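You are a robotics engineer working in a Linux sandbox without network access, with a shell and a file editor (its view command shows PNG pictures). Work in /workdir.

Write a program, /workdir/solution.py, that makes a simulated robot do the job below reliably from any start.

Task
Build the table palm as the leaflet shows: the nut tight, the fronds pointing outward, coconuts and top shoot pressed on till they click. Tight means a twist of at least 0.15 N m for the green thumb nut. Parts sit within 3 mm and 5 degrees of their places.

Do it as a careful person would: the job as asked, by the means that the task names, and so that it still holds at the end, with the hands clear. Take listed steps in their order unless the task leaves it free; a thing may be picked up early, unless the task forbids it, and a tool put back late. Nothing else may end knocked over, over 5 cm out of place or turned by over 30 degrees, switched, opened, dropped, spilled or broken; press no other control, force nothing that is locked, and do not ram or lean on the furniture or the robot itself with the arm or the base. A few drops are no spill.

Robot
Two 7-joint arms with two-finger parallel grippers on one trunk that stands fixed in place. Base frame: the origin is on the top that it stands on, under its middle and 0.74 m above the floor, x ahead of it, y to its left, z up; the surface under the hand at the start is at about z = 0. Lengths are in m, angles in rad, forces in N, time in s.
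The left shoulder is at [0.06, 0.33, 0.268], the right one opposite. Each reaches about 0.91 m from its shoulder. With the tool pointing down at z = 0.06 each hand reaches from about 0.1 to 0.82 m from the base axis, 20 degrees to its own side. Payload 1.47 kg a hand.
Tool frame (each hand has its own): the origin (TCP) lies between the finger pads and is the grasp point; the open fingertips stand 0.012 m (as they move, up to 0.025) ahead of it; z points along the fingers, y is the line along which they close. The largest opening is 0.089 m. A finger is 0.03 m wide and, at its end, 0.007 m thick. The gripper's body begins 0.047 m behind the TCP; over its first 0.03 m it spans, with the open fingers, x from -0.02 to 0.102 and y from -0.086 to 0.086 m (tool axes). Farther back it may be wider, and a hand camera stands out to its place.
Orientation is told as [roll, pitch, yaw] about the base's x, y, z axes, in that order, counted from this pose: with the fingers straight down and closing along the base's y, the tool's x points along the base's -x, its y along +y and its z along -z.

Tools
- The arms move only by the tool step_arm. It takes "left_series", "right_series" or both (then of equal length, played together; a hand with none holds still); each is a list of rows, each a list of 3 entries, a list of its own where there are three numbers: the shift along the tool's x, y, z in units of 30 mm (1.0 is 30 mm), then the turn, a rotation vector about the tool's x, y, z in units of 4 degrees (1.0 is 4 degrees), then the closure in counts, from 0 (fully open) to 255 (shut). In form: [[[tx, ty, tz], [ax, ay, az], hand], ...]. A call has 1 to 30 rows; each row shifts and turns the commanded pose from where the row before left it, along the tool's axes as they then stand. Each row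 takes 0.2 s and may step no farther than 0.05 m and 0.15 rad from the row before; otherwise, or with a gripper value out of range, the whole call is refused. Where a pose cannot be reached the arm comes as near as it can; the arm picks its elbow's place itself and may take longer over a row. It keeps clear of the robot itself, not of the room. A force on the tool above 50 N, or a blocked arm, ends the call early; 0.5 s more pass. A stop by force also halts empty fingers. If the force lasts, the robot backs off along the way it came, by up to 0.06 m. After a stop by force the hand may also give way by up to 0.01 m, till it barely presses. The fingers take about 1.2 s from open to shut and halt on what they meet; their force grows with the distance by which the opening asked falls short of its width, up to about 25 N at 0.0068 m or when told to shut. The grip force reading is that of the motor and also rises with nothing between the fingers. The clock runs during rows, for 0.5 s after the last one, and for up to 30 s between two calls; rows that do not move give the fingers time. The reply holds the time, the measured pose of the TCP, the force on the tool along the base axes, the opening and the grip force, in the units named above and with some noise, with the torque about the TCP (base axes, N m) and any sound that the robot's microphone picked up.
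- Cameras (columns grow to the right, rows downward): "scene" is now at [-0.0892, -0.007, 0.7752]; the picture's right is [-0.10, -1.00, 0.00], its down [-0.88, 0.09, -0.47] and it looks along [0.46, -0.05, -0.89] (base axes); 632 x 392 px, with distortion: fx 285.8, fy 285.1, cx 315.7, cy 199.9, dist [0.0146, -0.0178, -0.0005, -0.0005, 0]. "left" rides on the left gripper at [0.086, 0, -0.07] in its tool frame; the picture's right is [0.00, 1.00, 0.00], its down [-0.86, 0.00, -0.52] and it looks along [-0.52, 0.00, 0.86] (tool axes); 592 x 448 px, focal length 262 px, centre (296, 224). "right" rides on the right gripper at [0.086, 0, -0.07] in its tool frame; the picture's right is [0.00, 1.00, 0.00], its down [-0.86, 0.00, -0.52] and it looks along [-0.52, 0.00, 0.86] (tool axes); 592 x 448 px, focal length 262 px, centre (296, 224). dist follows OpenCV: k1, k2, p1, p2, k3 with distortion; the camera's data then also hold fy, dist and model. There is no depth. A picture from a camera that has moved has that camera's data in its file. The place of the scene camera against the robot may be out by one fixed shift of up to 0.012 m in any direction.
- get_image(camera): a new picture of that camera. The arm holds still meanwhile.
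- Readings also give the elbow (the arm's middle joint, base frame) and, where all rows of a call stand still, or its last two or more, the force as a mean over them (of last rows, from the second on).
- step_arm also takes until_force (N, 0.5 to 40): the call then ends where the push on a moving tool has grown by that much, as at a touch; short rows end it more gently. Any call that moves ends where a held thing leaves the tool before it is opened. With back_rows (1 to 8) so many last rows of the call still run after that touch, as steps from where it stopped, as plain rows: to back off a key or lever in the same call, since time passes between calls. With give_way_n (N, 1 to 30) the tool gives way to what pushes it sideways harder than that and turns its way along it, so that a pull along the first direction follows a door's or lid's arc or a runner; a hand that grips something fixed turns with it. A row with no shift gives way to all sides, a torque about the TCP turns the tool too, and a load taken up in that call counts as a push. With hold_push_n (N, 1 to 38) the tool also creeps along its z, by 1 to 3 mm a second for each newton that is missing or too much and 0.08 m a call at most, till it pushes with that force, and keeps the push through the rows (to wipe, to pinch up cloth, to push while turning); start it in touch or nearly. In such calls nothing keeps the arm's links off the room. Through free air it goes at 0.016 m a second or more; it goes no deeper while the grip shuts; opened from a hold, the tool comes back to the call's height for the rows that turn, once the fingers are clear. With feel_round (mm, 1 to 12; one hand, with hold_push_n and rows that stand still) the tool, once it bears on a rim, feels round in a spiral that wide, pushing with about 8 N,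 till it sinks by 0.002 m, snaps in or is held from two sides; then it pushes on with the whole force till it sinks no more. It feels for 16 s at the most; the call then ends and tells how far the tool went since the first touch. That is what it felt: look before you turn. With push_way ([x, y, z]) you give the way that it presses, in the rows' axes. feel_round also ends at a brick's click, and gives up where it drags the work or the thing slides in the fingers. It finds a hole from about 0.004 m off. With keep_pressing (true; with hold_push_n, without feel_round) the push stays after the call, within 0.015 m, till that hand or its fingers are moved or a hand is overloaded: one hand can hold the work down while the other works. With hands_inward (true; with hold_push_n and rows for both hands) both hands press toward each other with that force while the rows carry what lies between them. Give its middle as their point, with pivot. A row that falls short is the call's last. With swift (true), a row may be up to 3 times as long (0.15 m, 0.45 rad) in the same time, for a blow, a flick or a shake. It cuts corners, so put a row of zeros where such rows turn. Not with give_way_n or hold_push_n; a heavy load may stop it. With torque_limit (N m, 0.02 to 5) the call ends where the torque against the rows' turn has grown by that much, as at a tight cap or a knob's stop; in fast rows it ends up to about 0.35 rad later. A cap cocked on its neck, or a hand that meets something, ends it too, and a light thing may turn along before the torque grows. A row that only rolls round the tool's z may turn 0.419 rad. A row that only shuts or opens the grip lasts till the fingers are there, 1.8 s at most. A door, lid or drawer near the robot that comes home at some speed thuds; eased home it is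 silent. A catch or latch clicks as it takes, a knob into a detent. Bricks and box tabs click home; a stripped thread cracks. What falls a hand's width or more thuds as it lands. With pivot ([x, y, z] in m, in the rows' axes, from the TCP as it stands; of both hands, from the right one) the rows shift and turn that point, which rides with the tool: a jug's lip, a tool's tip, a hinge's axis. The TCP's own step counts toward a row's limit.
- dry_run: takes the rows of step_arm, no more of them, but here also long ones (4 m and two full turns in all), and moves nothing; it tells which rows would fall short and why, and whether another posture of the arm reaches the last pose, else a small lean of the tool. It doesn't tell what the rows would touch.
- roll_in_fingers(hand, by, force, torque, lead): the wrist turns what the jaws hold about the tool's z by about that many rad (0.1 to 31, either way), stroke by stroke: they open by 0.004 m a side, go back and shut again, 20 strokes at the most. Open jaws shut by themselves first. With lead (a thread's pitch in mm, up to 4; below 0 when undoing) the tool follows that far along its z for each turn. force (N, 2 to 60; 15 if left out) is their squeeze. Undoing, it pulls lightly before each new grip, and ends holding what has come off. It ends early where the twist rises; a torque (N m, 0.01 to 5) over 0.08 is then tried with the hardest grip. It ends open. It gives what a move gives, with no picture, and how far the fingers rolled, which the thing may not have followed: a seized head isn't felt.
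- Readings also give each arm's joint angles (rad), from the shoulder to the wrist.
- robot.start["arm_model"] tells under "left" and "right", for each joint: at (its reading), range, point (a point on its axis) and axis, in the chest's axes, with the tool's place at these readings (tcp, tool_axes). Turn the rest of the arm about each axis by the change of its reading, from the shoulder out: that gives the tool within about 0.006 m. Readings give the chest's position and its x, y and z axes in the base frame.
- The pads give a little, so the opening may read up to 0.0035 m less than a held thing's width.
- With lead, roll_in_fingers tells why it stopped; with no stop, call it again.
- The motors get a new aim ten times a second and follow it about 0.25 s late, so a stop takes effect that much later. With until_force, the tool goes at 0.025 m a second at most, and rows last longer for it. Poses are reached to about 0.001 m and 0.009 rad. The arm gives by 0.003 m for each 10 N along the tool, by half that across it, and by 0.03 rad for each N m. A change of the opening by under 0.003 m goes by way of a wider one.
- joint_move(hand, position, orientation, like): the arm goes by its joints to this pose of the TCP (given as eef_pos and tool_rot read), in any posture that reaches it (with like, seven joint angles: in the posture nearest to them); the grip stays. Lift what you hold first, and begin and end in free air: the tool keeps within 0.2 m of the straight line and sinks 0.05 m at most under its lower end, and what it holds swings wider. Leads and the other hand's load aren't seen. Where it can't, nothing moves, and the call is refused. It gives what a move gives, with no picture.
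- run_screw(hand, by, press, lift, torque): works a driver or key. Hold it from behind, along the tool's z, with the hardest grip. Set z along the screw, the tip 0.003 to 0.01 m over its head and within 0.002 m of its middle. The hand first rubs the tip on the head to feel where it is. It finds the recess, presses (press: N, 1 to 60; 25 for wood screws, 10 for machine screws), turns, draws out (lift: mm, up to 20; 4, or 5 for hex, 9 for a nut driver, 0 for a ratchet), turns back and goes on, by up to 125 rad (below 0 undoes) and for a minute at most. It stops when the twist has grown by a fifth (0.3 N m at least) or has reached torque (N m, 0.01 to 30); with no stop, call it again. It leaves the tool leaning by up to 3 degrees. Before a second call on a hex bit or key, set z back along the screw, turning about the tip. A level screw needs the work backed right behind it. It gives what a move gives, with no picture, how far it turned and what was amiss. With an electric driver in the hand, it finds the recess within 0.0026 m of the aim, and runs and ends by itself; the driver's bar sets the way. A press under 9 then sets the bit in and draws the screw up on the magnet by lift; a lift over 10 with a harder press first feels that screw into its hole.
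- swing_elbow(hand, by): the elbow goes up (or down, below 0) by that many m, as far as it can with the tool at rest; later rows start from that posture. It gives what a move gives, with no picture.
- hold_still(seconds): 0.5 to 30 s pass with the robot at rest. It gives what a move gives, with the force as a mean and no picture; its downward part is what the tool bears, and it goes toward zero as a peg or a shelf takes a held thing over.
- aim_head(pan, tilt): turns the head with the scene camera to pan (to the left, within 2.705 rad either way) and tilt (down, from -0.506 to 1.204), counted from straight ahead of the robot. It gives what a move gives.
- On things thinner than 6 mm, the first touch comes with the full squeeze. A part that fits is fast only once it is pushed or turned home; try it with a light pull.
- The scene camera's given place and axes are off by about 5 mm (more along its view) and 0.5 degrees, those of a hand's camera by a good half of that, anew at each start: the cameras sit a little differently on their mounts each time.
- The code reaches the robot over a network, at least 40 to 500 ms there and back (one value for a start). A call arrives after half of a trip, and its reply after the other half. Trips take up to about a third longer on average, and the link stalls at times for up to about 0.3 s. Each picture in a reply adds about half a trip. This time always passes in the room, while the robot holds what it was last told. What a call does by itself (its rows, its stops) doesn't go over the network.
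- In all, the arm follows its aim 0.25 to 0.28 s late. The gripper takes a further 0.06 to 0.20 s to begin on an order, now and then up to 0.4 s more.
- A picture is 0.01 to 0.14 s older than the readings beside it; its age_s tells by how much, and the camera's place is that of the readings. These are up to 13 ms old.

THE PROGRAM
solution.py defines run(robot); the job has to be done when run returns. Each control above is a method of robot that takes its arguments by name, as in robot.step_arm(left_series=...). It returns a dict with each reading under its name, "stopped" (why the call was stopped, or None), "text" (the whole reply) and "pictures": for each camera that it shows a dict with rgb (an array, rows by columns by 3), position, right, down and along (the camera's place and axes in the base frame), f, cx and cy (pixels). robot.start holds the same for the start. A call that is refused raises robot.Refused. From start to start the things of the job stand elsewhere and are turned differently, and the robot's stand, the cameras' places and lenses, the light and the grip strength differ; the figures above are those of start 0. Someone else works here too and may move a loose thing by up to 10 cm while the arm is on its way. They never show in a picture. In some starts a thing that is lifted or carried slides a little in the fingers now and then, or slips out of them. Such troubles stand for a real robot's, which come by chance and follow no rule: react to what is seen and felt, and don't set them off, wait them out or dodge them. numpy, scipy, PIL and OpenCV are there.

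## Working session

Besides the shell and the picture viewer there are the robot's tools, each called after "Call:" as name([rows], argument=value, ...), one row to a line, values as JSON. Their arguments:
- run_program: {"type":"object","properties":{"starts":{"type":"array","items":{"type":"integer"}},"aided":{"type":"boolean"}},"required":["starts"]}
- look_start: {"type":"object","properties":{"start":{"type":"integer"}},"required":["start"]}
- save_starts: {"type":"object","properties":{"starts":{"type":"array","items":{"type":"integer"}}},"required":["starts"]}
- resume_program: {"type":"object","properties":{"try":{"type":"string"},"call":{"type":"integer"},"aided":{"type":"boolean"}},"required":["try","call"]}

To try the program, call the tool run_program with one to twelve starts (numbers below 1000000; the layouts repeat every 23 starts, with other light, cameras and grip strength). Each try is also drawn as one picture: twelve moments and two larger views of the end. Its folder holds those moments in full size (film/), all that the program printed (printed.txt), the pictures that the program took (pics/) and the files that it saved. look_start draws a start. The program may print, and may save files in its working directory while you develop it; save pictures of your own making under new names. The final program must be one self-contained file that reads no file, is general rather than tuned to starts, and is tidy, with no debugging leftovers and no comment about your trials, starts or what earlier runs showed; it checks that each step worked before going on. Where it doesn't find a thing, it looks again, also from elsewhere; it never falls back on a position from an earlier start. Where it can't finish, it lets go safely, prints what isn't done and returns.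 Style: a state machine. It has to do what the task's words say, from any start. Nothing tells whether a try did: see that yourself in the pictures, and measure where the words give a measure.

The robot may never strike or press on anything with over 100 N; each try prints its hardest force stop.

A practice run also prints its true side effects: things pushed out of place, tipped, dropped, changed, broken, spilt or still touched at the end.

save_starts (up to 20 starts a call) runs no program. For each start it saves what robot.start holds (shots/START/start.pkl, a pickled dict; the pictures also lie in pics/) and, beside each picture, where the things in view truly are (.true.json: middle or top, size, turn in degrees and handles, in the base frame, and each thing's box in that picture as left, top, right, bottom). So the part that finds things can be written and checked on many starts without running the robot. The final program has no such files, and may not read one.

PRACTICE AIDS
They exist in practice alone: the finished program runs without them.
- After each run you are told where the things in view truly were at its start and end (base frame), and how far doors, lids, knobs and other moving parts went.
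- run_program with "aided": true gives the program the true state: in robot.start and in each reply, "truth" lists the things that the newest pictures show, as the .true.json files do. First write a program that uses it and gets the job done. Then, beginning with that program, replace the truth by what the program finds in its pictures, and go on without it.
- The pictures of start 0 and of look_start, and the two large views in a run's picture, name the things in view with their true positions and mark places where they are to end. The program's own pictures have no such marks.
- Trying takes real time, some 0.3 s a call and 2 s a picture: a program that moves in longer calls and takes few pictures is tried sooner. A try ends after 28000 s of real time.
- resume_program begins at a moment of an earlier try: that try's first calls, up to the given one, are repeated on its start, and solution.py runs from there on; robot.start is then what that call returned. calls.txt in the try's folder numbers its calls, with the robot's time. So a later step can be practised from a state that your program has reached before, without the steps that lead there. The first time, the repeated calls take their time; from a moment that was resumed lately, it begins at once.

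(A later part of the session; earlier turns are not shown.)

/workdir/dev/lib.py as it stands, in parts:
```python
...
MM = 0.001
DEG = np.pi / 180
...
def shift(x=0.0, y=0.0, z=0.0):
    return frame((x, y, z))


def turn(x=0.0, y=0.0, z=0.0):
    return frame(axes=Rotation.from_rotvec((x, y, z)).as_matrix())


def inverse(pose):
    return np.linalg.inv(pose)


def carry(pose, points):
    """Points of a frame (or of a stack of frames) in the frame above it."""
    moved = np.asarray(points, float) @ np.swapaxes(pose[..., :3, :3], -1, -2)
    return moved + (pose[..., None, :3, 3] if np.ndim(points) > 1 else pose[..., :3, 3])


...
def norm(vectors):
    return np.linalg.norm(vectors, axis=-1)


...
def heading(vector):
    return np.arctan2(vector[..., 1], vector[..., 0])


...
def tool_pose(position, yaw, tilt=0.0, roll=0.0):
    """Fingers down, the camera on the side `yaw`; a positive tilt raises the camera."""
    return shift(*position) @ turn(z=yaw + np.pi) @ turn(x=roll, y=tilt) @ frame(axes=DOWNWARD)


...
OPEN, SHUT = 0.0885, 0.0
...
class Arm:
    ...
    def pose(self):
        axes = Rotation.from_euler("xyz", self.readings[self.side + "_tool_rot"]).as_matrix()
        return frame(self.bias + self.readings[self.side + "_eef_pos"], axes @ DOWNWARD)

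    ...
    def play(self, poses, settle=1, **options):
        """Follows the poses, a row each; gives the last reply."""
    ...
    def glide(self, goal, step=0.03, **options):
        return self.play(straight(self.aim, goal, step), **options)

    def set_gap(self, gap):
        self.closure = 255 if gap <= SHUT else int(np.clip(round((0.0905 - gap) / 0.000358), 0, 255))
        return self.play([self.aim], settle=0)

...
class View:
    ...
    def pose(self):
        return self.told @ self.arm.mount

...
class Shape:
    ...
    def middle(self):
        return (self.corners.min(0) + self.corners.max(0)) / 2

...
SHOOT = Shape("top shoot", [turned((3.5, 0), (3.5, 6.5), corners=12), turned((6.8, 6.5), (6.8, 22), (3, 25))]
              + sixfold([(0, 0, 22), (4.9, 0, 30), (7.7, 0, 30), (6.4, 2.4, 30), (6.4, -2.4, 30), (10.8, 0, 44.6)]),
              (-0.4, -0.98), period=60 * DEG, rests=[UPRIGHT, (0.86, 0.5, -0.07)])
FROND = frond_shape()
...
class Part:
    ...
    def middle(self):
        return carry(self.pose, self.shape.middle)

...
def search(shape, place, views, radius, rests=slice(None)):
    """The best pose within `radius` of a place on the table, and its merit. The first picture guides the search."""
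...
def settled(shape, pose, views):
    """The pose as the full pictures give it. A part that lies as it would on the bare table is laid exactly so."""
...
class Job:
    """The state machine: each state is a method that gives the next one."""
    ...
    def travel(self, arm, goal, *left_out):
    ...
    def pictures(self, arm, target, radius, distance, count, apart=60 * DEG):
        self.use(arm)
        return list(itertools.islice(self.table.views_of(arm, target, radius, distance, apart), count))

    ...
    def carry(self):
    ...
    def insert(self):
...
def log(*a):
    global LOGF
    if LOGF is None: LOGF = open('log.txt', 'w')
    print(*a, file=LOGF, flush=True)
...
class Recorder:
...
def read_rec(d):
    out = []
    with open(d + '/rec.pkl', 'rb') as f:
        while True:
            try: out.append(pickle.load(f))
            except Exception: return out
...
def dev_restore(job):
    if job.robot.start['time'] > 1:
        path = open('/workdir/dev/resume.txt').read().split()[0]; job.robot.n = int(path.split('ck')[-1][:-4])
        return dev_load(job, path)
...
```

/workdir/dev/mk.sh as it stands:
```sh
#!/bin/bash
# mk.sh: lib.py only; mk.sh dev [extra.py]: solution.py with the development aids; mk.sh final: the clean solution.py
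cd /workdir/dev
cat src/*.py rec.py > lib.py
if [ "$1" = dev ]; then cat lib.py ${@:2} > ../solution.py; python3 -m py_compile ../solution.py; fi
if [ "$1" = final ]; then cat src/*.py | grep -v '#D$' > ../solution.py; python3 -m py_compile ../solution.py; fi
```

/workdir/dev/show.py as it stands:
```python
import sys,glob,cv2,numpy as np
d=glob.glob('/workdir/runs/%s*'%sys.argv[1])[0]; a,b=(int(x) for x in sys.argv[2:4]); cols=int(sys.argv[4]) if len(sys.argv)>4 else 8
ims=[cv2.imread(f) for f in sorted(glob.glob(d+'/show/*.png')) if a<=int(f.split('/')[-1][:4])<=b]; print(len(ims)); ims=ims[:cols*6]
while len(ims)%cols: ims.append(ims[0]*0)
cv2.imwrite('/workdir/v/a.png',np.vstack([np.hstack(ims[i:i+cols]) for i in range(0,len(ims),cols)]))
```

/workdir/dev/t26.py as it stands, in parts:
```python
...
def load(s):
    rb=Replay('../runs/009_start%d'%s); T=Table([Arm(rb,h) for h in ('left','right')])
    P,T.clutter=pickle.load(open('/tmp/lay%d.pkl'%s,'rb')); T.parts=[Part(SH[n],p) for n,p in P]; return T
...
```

View /workdir/v/a.png

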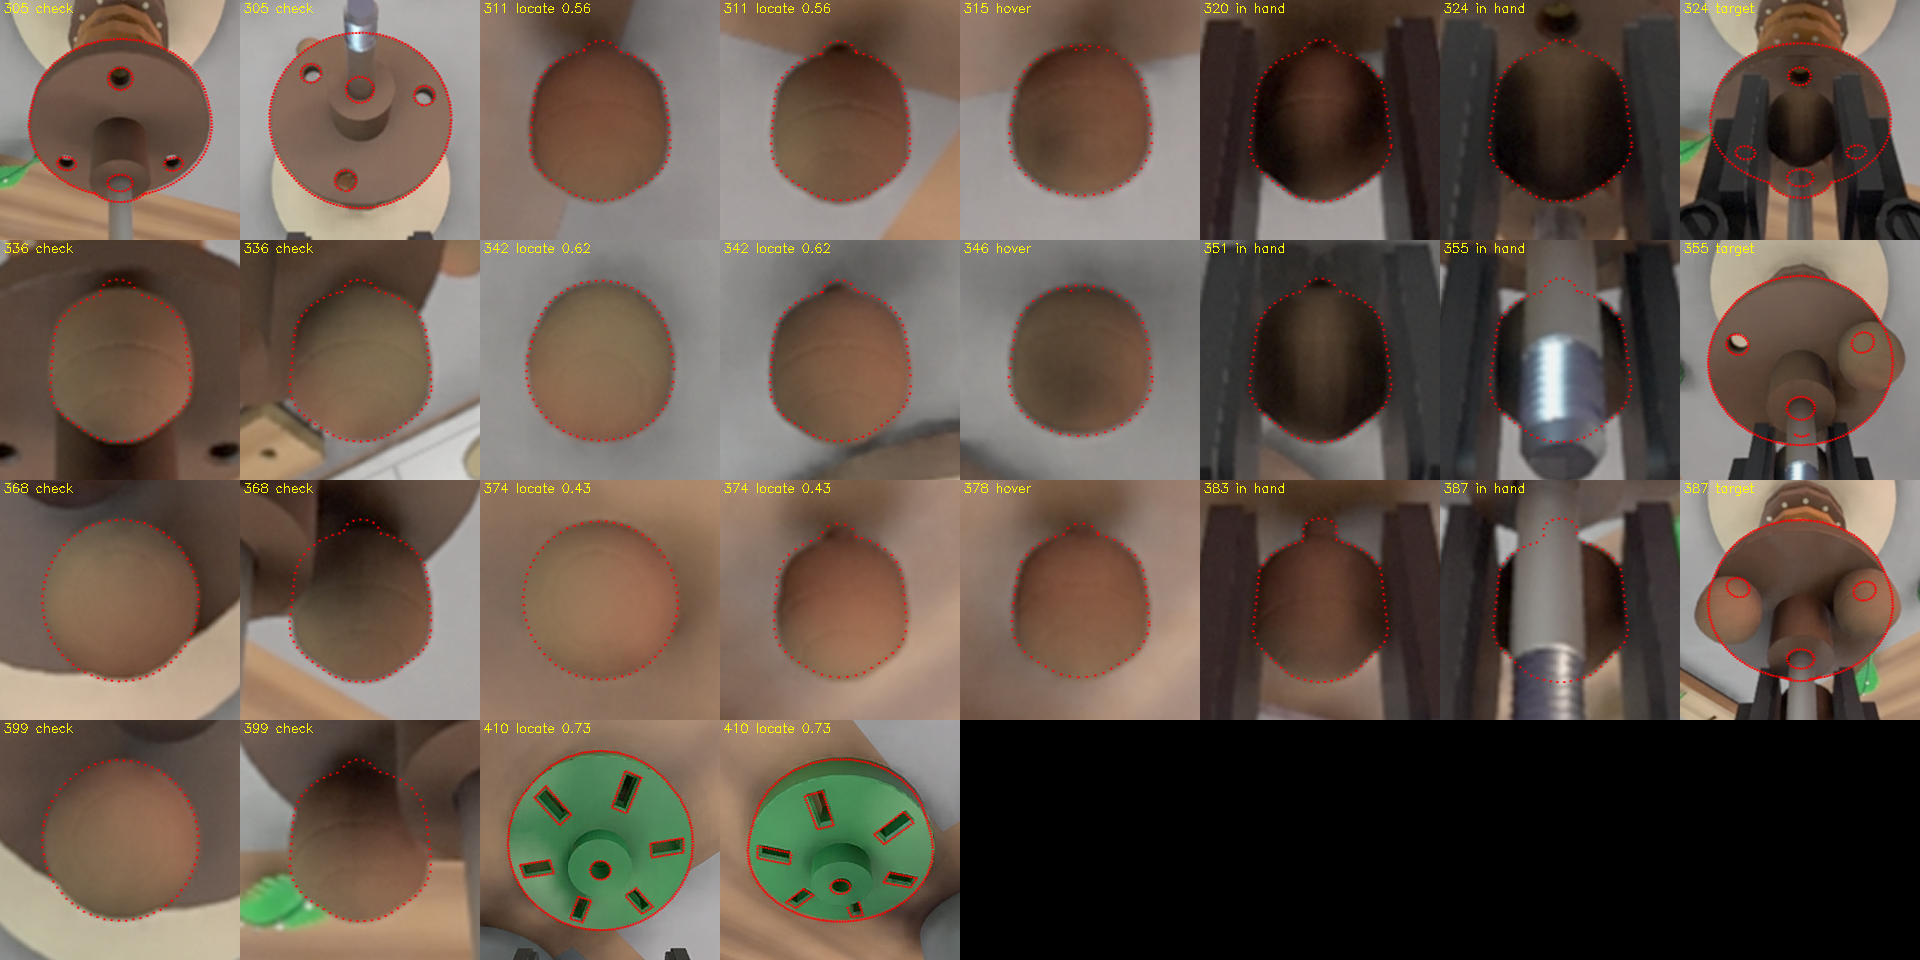

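```bash
cd /workdir/runs/016_start50 && grep "#\(32[3-9]\|34[3-9]\|350\|35[6-9]\|389\|39[01]\) " log.txt | cut -c1-215; cat > /tmp/z.py <<'E'
import sys; sys.path.insert(0,'/workdir/dev')
from lib import *
C=read_rec('/workdir/runs/016_start50')
for n in (345,347,348,517,518): print(n,[np.round(np.array(r[0])*30,2).tolist() for r in C[n][1]['left_series']][-8:])
for n in (464,465,466): print([l for l in C[n][2]['text'].split('\n') if not l.startswith(('right','chest','head'))], {k:v for k,v in C[n][2].items() if not k.startswith(('left','right','chest','head','text'))})
E
python3 /tmp/z.py
```

```text
  #323 543.4 step_arm  l n23 [0.5125, 0.2359, 0.1701] F[-0.3, 0.2, -0.4] M[-0.04, 0.01, -0.01] g0.0202/20  
  #325 545.1 step_arm  l n3 [0.512, 0.2364, 0.1655] F[0.5, -0.3, 0.9] M[0.02, -0.01, 0.01] g0.0202/20  
  #326 547.5 step_arm {'until_force': 4} l n11 [0.5113, 0.2363, 0.1551] F[-1.6, 1.3, 1.3] M[0.1, 0.04, 0.02] g0.0202/20 stopped in row 9 (left hand): the force on the tool changed by as much ['heard: snap']
  #327 549.8 step_arm {'hold_push_n': 20} l n8 [0.5127, 0.2362, 0.1531] F[-8.4, 0.6, 16.9] M[0.0, 0.28, 0.08] g0.0202/20  
  #328 552.1 step_arm  l n1 [0.5124, 0.2362, 0.1537] F[1.5, 0.2, 0.3] M[0.0, -0.02, -0.01] g0.0277/0  ['heard: pop']
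  #329 553.4 step_arm  l n3 [0.5112, 0.2349, 0.157] F[0.6, 0.0, -0.1] M[-0.01, 0.02, 0.01] g0.0277/0  
  #343 574.9 step_arm  l n1 [0.5479, 0.1891, 0.0754] F[-0.2, -0.9, 0.3] M[0.0, -0.01, 0.02] g0.0346/0  
  #345 578.6 step_arm  l n14 [0.5511, 0.1711, 0.0682] F[-0.2, 0.4, -0.2] M[-0.04, 0.02, -0.02] g0.0346/0  
  #347 579.8 step_arm  l n1 [0.551, 0.1709, 0.0567] F[0.0, 0.5, 0.3] M[0.0, -0.02, 0.01] g0.0346/0  
  #348 581.9 step_arm {'until_force': 5} l n7 [0.5508, 0.1707, 0.0307] F[0.5, -0.4, -0.6] M[0.02, 0.01, -0.01] g0.0346/0  
  #349 583.2 step_arm  l n1 [0.5508, 0.1707, 0.0307] F[0.3, -0.7, 0.6] M[-0.02, 0.0, -0.01] g0.0201/20  
  #350 584.1 step_arm  l n1 [0.5508, 0.1707, 0.0307] F[-0.1, -1.0, 0.5] M[-0.01, 0.01, -0.04] g0.0201/19  
  #356 591.9 step_arm  l n3 [0.4661, 0.2315, 0.1612] F[-0.2, 0.0, 0.1] M[0.01, -0.03, 0.01] g0.0201/20  
  #357 594.0 step_arm {'until_force': 4} l n10 [0.4667, 0.2307, 0.1529] F[-0.3, 0.5, -1.0] M[0.0, 0.02, -0.03] g0.0201/20 stopped in row 7 (left hand): the force on the tool changed by as much 
  #358 611.2 step_arm {'hold_push_n': 20, 'feel_round': 4} l n3 [0.4667, 0.2299, 0.1527] F[1.2, 4.3, 8.9] M[0.16, -0.11, 0.08] g0.0196/20  ['the left tool went since the first touch: [-0.0005, -0.0006, -0.0003]']
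  #359 613.5 step_arm {'hold_push_n': 20} l n8 [0.467, 0.2298, 0.1524] F[-4.6, 3.4, 19.0] M[0.3, -0.12, 0.14] g0.0196/20  
  #389 657.3 step_arm {'until_force': 4} l n10 [0.486, 0.2701, 0.1551] F[-0.7, 0.1, 1.3] M[-0.03, 0.01, 0.03] g0.0210/20 stopped in row 9 (left hand): the force on the tool changed by as much ['heard: snap']
  #390 659.6 step_arm {'hold_push_n': 20} l n8 [0.4868, 0.2704, 0.1545] F[-10.7, 2.1, 21.7] M[-0.17, 0.21, -0.23] g0.0210/19  
  #391 662.0 step_arm  l n1 [0.4868, 0.2703, 0.155] F[-0.3, -0.3, -0.6] M[-0.04, -0.03, -0.01] g0.0273/0  
345 [[1.31, 0.91, -0.32], [1.23, 1.03, -0.25], [1.15, 1.14, -0.18], [1.05, 1.24, -0.13], [0.94, 1.33, -0.07], [1.27, 1.41, 11.29], [0.0, -0.0, 0.0], [0.0, -0.0, 0.0]]
347 [[-0.03, -0.05, 9.86]]
348 [[0.0, -0.0, 5.0], [0.0, -0.0, 5.0], [0.0, -0.0, 5.0], [0.0, -0.0, 5.0], [0.0, -0.0, 5.0], [-0.0, 0.0, 0.0], [-0.0, 0.0, 0.0]]
517 [[2.02, 0.29, 9.52]]
518 [[1.0, 0.06, 4.9], [1.0, 0.06, 4.9], [1.0, 0.06, 4.9], [1.0, 0.06, 4.9], [1.0, 0.06, 4.9], [0.0, -0.0, 0.0], [0.0, -0.0, 0.0]]
['time: 862.3', 'left_eef_pos: [0.4887, 0.2475, 0.2047]', 'left_tool_rot: [-0.028, -0.026, 0.391]', 'left_ft_force: [-0.3, 0.7, 0.2]', 'left_mean force: [-0.34, -0.15, -0.3]', 'left_moment: [-0.01, 0.01, -0.01]', 'left_finger_gap: 0.0371', 'left_gripper_force: 0.1', 'left_joint angles: [2.115, 0.281, -1.997, 2.231, 0.316, 1.014, -2.81]', 'left_elbow: [0.0698, 0.253, 0.556]', 'fingers rolled: 18.151', 'strokes: 7'] {'stopped': None, 'time': 862.3, 'fingers rolled': 18.151, 'strokes': 7, 'pictures': {}}
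['time: 933.0', 'left_eef_pos: [0.4887, 0.2477, 0.2012]', 'left_tool_rot: [-0.033, -0.021, 0.374]', 'left_ft_force: [0.5, -0.1, -0.4]', 'left_mean force: [-0.42, -0.33, 0.22]', 'left_moment: [0.01, 0.02, 0.02]', 'left_finger_gap: 0.0354', 'left_gripper_force: 0.1', 'left_joint angles: [2.107, 0.271, -1.988, 2.236, 0.318, 1.005, -2.829]', 'left_elbow: [0.0737, 0.2582, 0.557]', 'fingers rolled: 18.85', 'strokes: 7'] {'stopped': None, 'time': 933.0, 'fingers rolled': 18.85, 'strokes': 7, 'pictures': {}}
['time: 996.4', 'left_eef_pos: [0.4869, 0.2466, 0.2015]', 'left_tool_rot: [-0.019, -0.018, 0.332]', 'left_ft_force: [-0.2, 1.2, -0.9]', 'left_mean force: [0.15, -0.13, -0.29]', 'left_moment: [-0.01, -0.02, -0.02]', 'left_finger_gap: 0.0354', 'left_gripper_force: 0.1', 'left_joint angles: [2.103, 0.271, -1.977, 2.229, 0.304, 1.019, -2.855]', 'left_elbow: [0.0727, 0.2567, 0.5565]', 'fingers rolled: 9.442', 'strokes: 8'] {'stopped': None, 'time': 996.4, 'fingers rolled': 9.442, 'strokes': 8, 'pictures': {}}
```

```bash
cd /workdir/dev && python3 show.py 016 440 520 8; grep -h -A12 '"palm foot"' ../shots/4/pics/*scene*.true.json 2>/dev/null | tr -d ' \n' | cut -c1-400; echo; sed -n '/== check nut/,/== choose/p' ../runs/016_start50/log.txt | grep check; grep "#\(36[012]\|39[23]\|49[6-9]\|50[01]\) " ../runs/016_start50/log.txt | cut -c1-170
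```

```text
19

== check nut  call 469 cpu 56
check 0.4955882910272885 [ -0.0501  -0.8715   0.2732  14.6483 -11.9004  -6.832 ]
  #360 615.8 step_arm  l n1 [0.4671, 0.2298, 0.1529] F[-0.6, -0.1, 0.0] M[-0.02, 0.01, -0.04] g0.0273/0  
  #361 617.1 step_arm  l n3 [0.4652, 0.2288, 0.1535] F[0.1, 0.4, -0.8] M[0.01, 0.0, 0.02] g0.0273/0  
  #362 618.4 step_arm  l n3 [0.4651, 0.2265, 0.1782] F[-0.3, 0.1, -0.2] M[-0.02, 0.0, 0.0] g0.0273/0  
  #392 663.3 step_arm  l n3 [0.4864, 0.27, 0.1586] F[0.1, -0.6, -0.7] M[0.0, 0.01, 0.01] g0.0273/0  
  #393 664.6 step_arm  l n3 [0.4859, 0.2701, 0.1836] F[0.7, -0.4, 0.4] M[0.02, 0.01, 0.01] g0.0273/0  
  #496 1042.6 step_arm {'until_force': 4} l n12 [0.4596, 0.2627, 0.1911] F[0.2, 0.1, 0.3] M[-0.01, 0.01, 0.01] g0.0096/20 stopped in row 12 (left hand): the force on the 
  #497 1044.9 step_arm {'hold_push_n': 8} l n8 [0.4605, 0.2629, 0.1898] F[-1.7, 0.4, 6.7] M[0.05, 0.13, -0.03] g0.0091/20  
  #498 1046.4 step_arm  l n1 [0.4605, 0.2629, 0.1898] F[0.6, 0.2, -0.6] M[-0.04, 0.02, -0.02] g0.0121/0  
  #499 1047.7 step_arm  l n3 [0.4605, 0.2624, 0.1972] F[0.0, -0.3, 0.7] M[0.02, 0.0, 0.0] g0.0121/0  
  #500 1049.0 step_arm  l n3 [0.4602, 0.2629, 0.2223] F[0.0, -0.3, 0.4] M[-0.02, 0.0, -0.05] g0.0121/0  
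```

View /workdir/v/a.png

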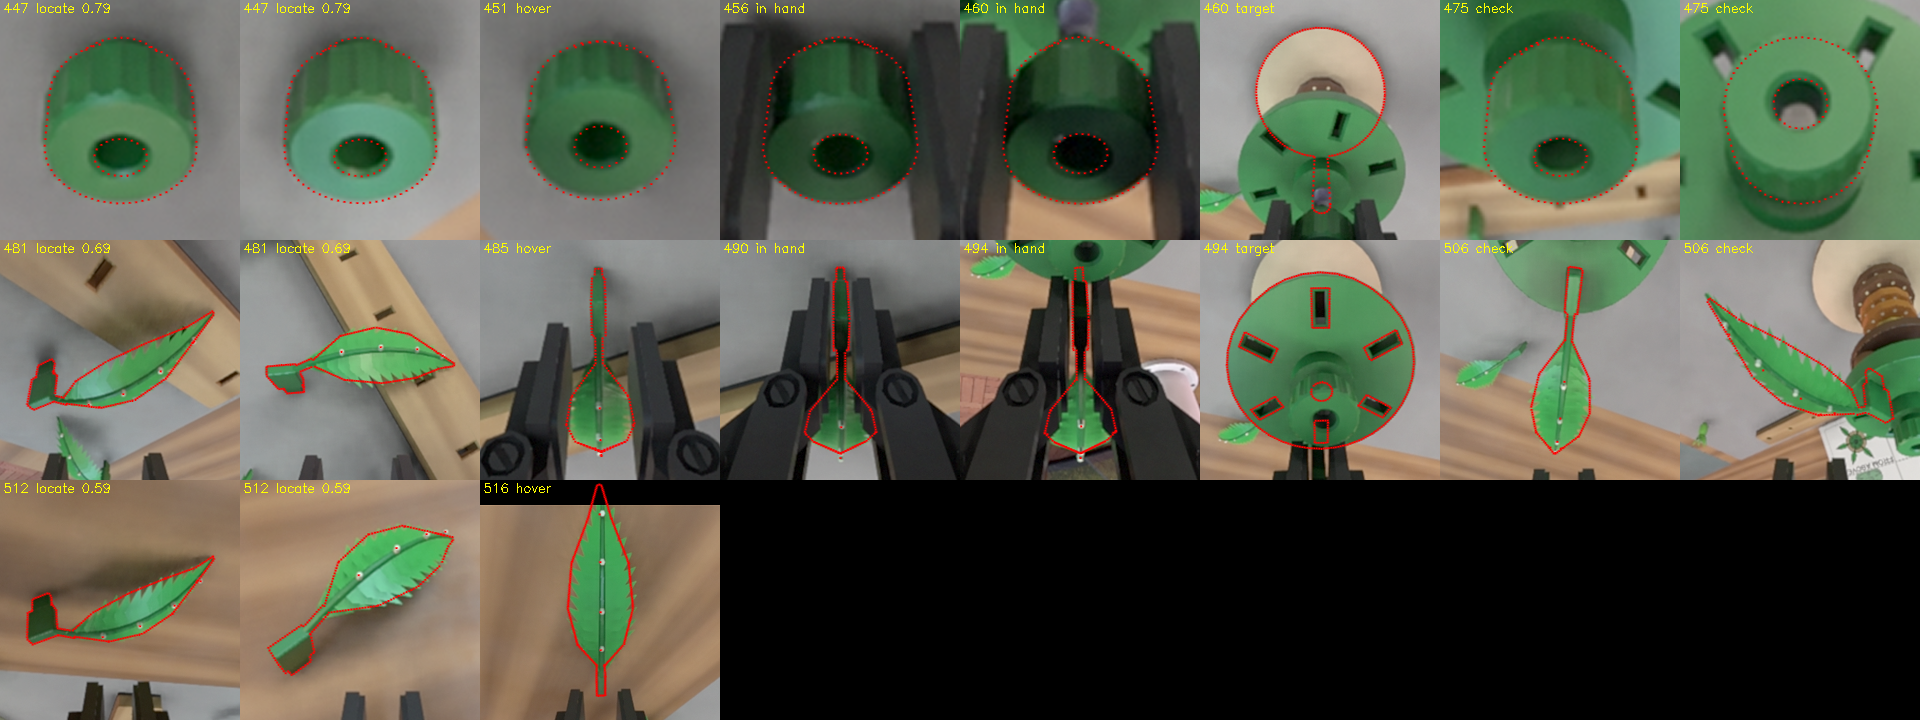

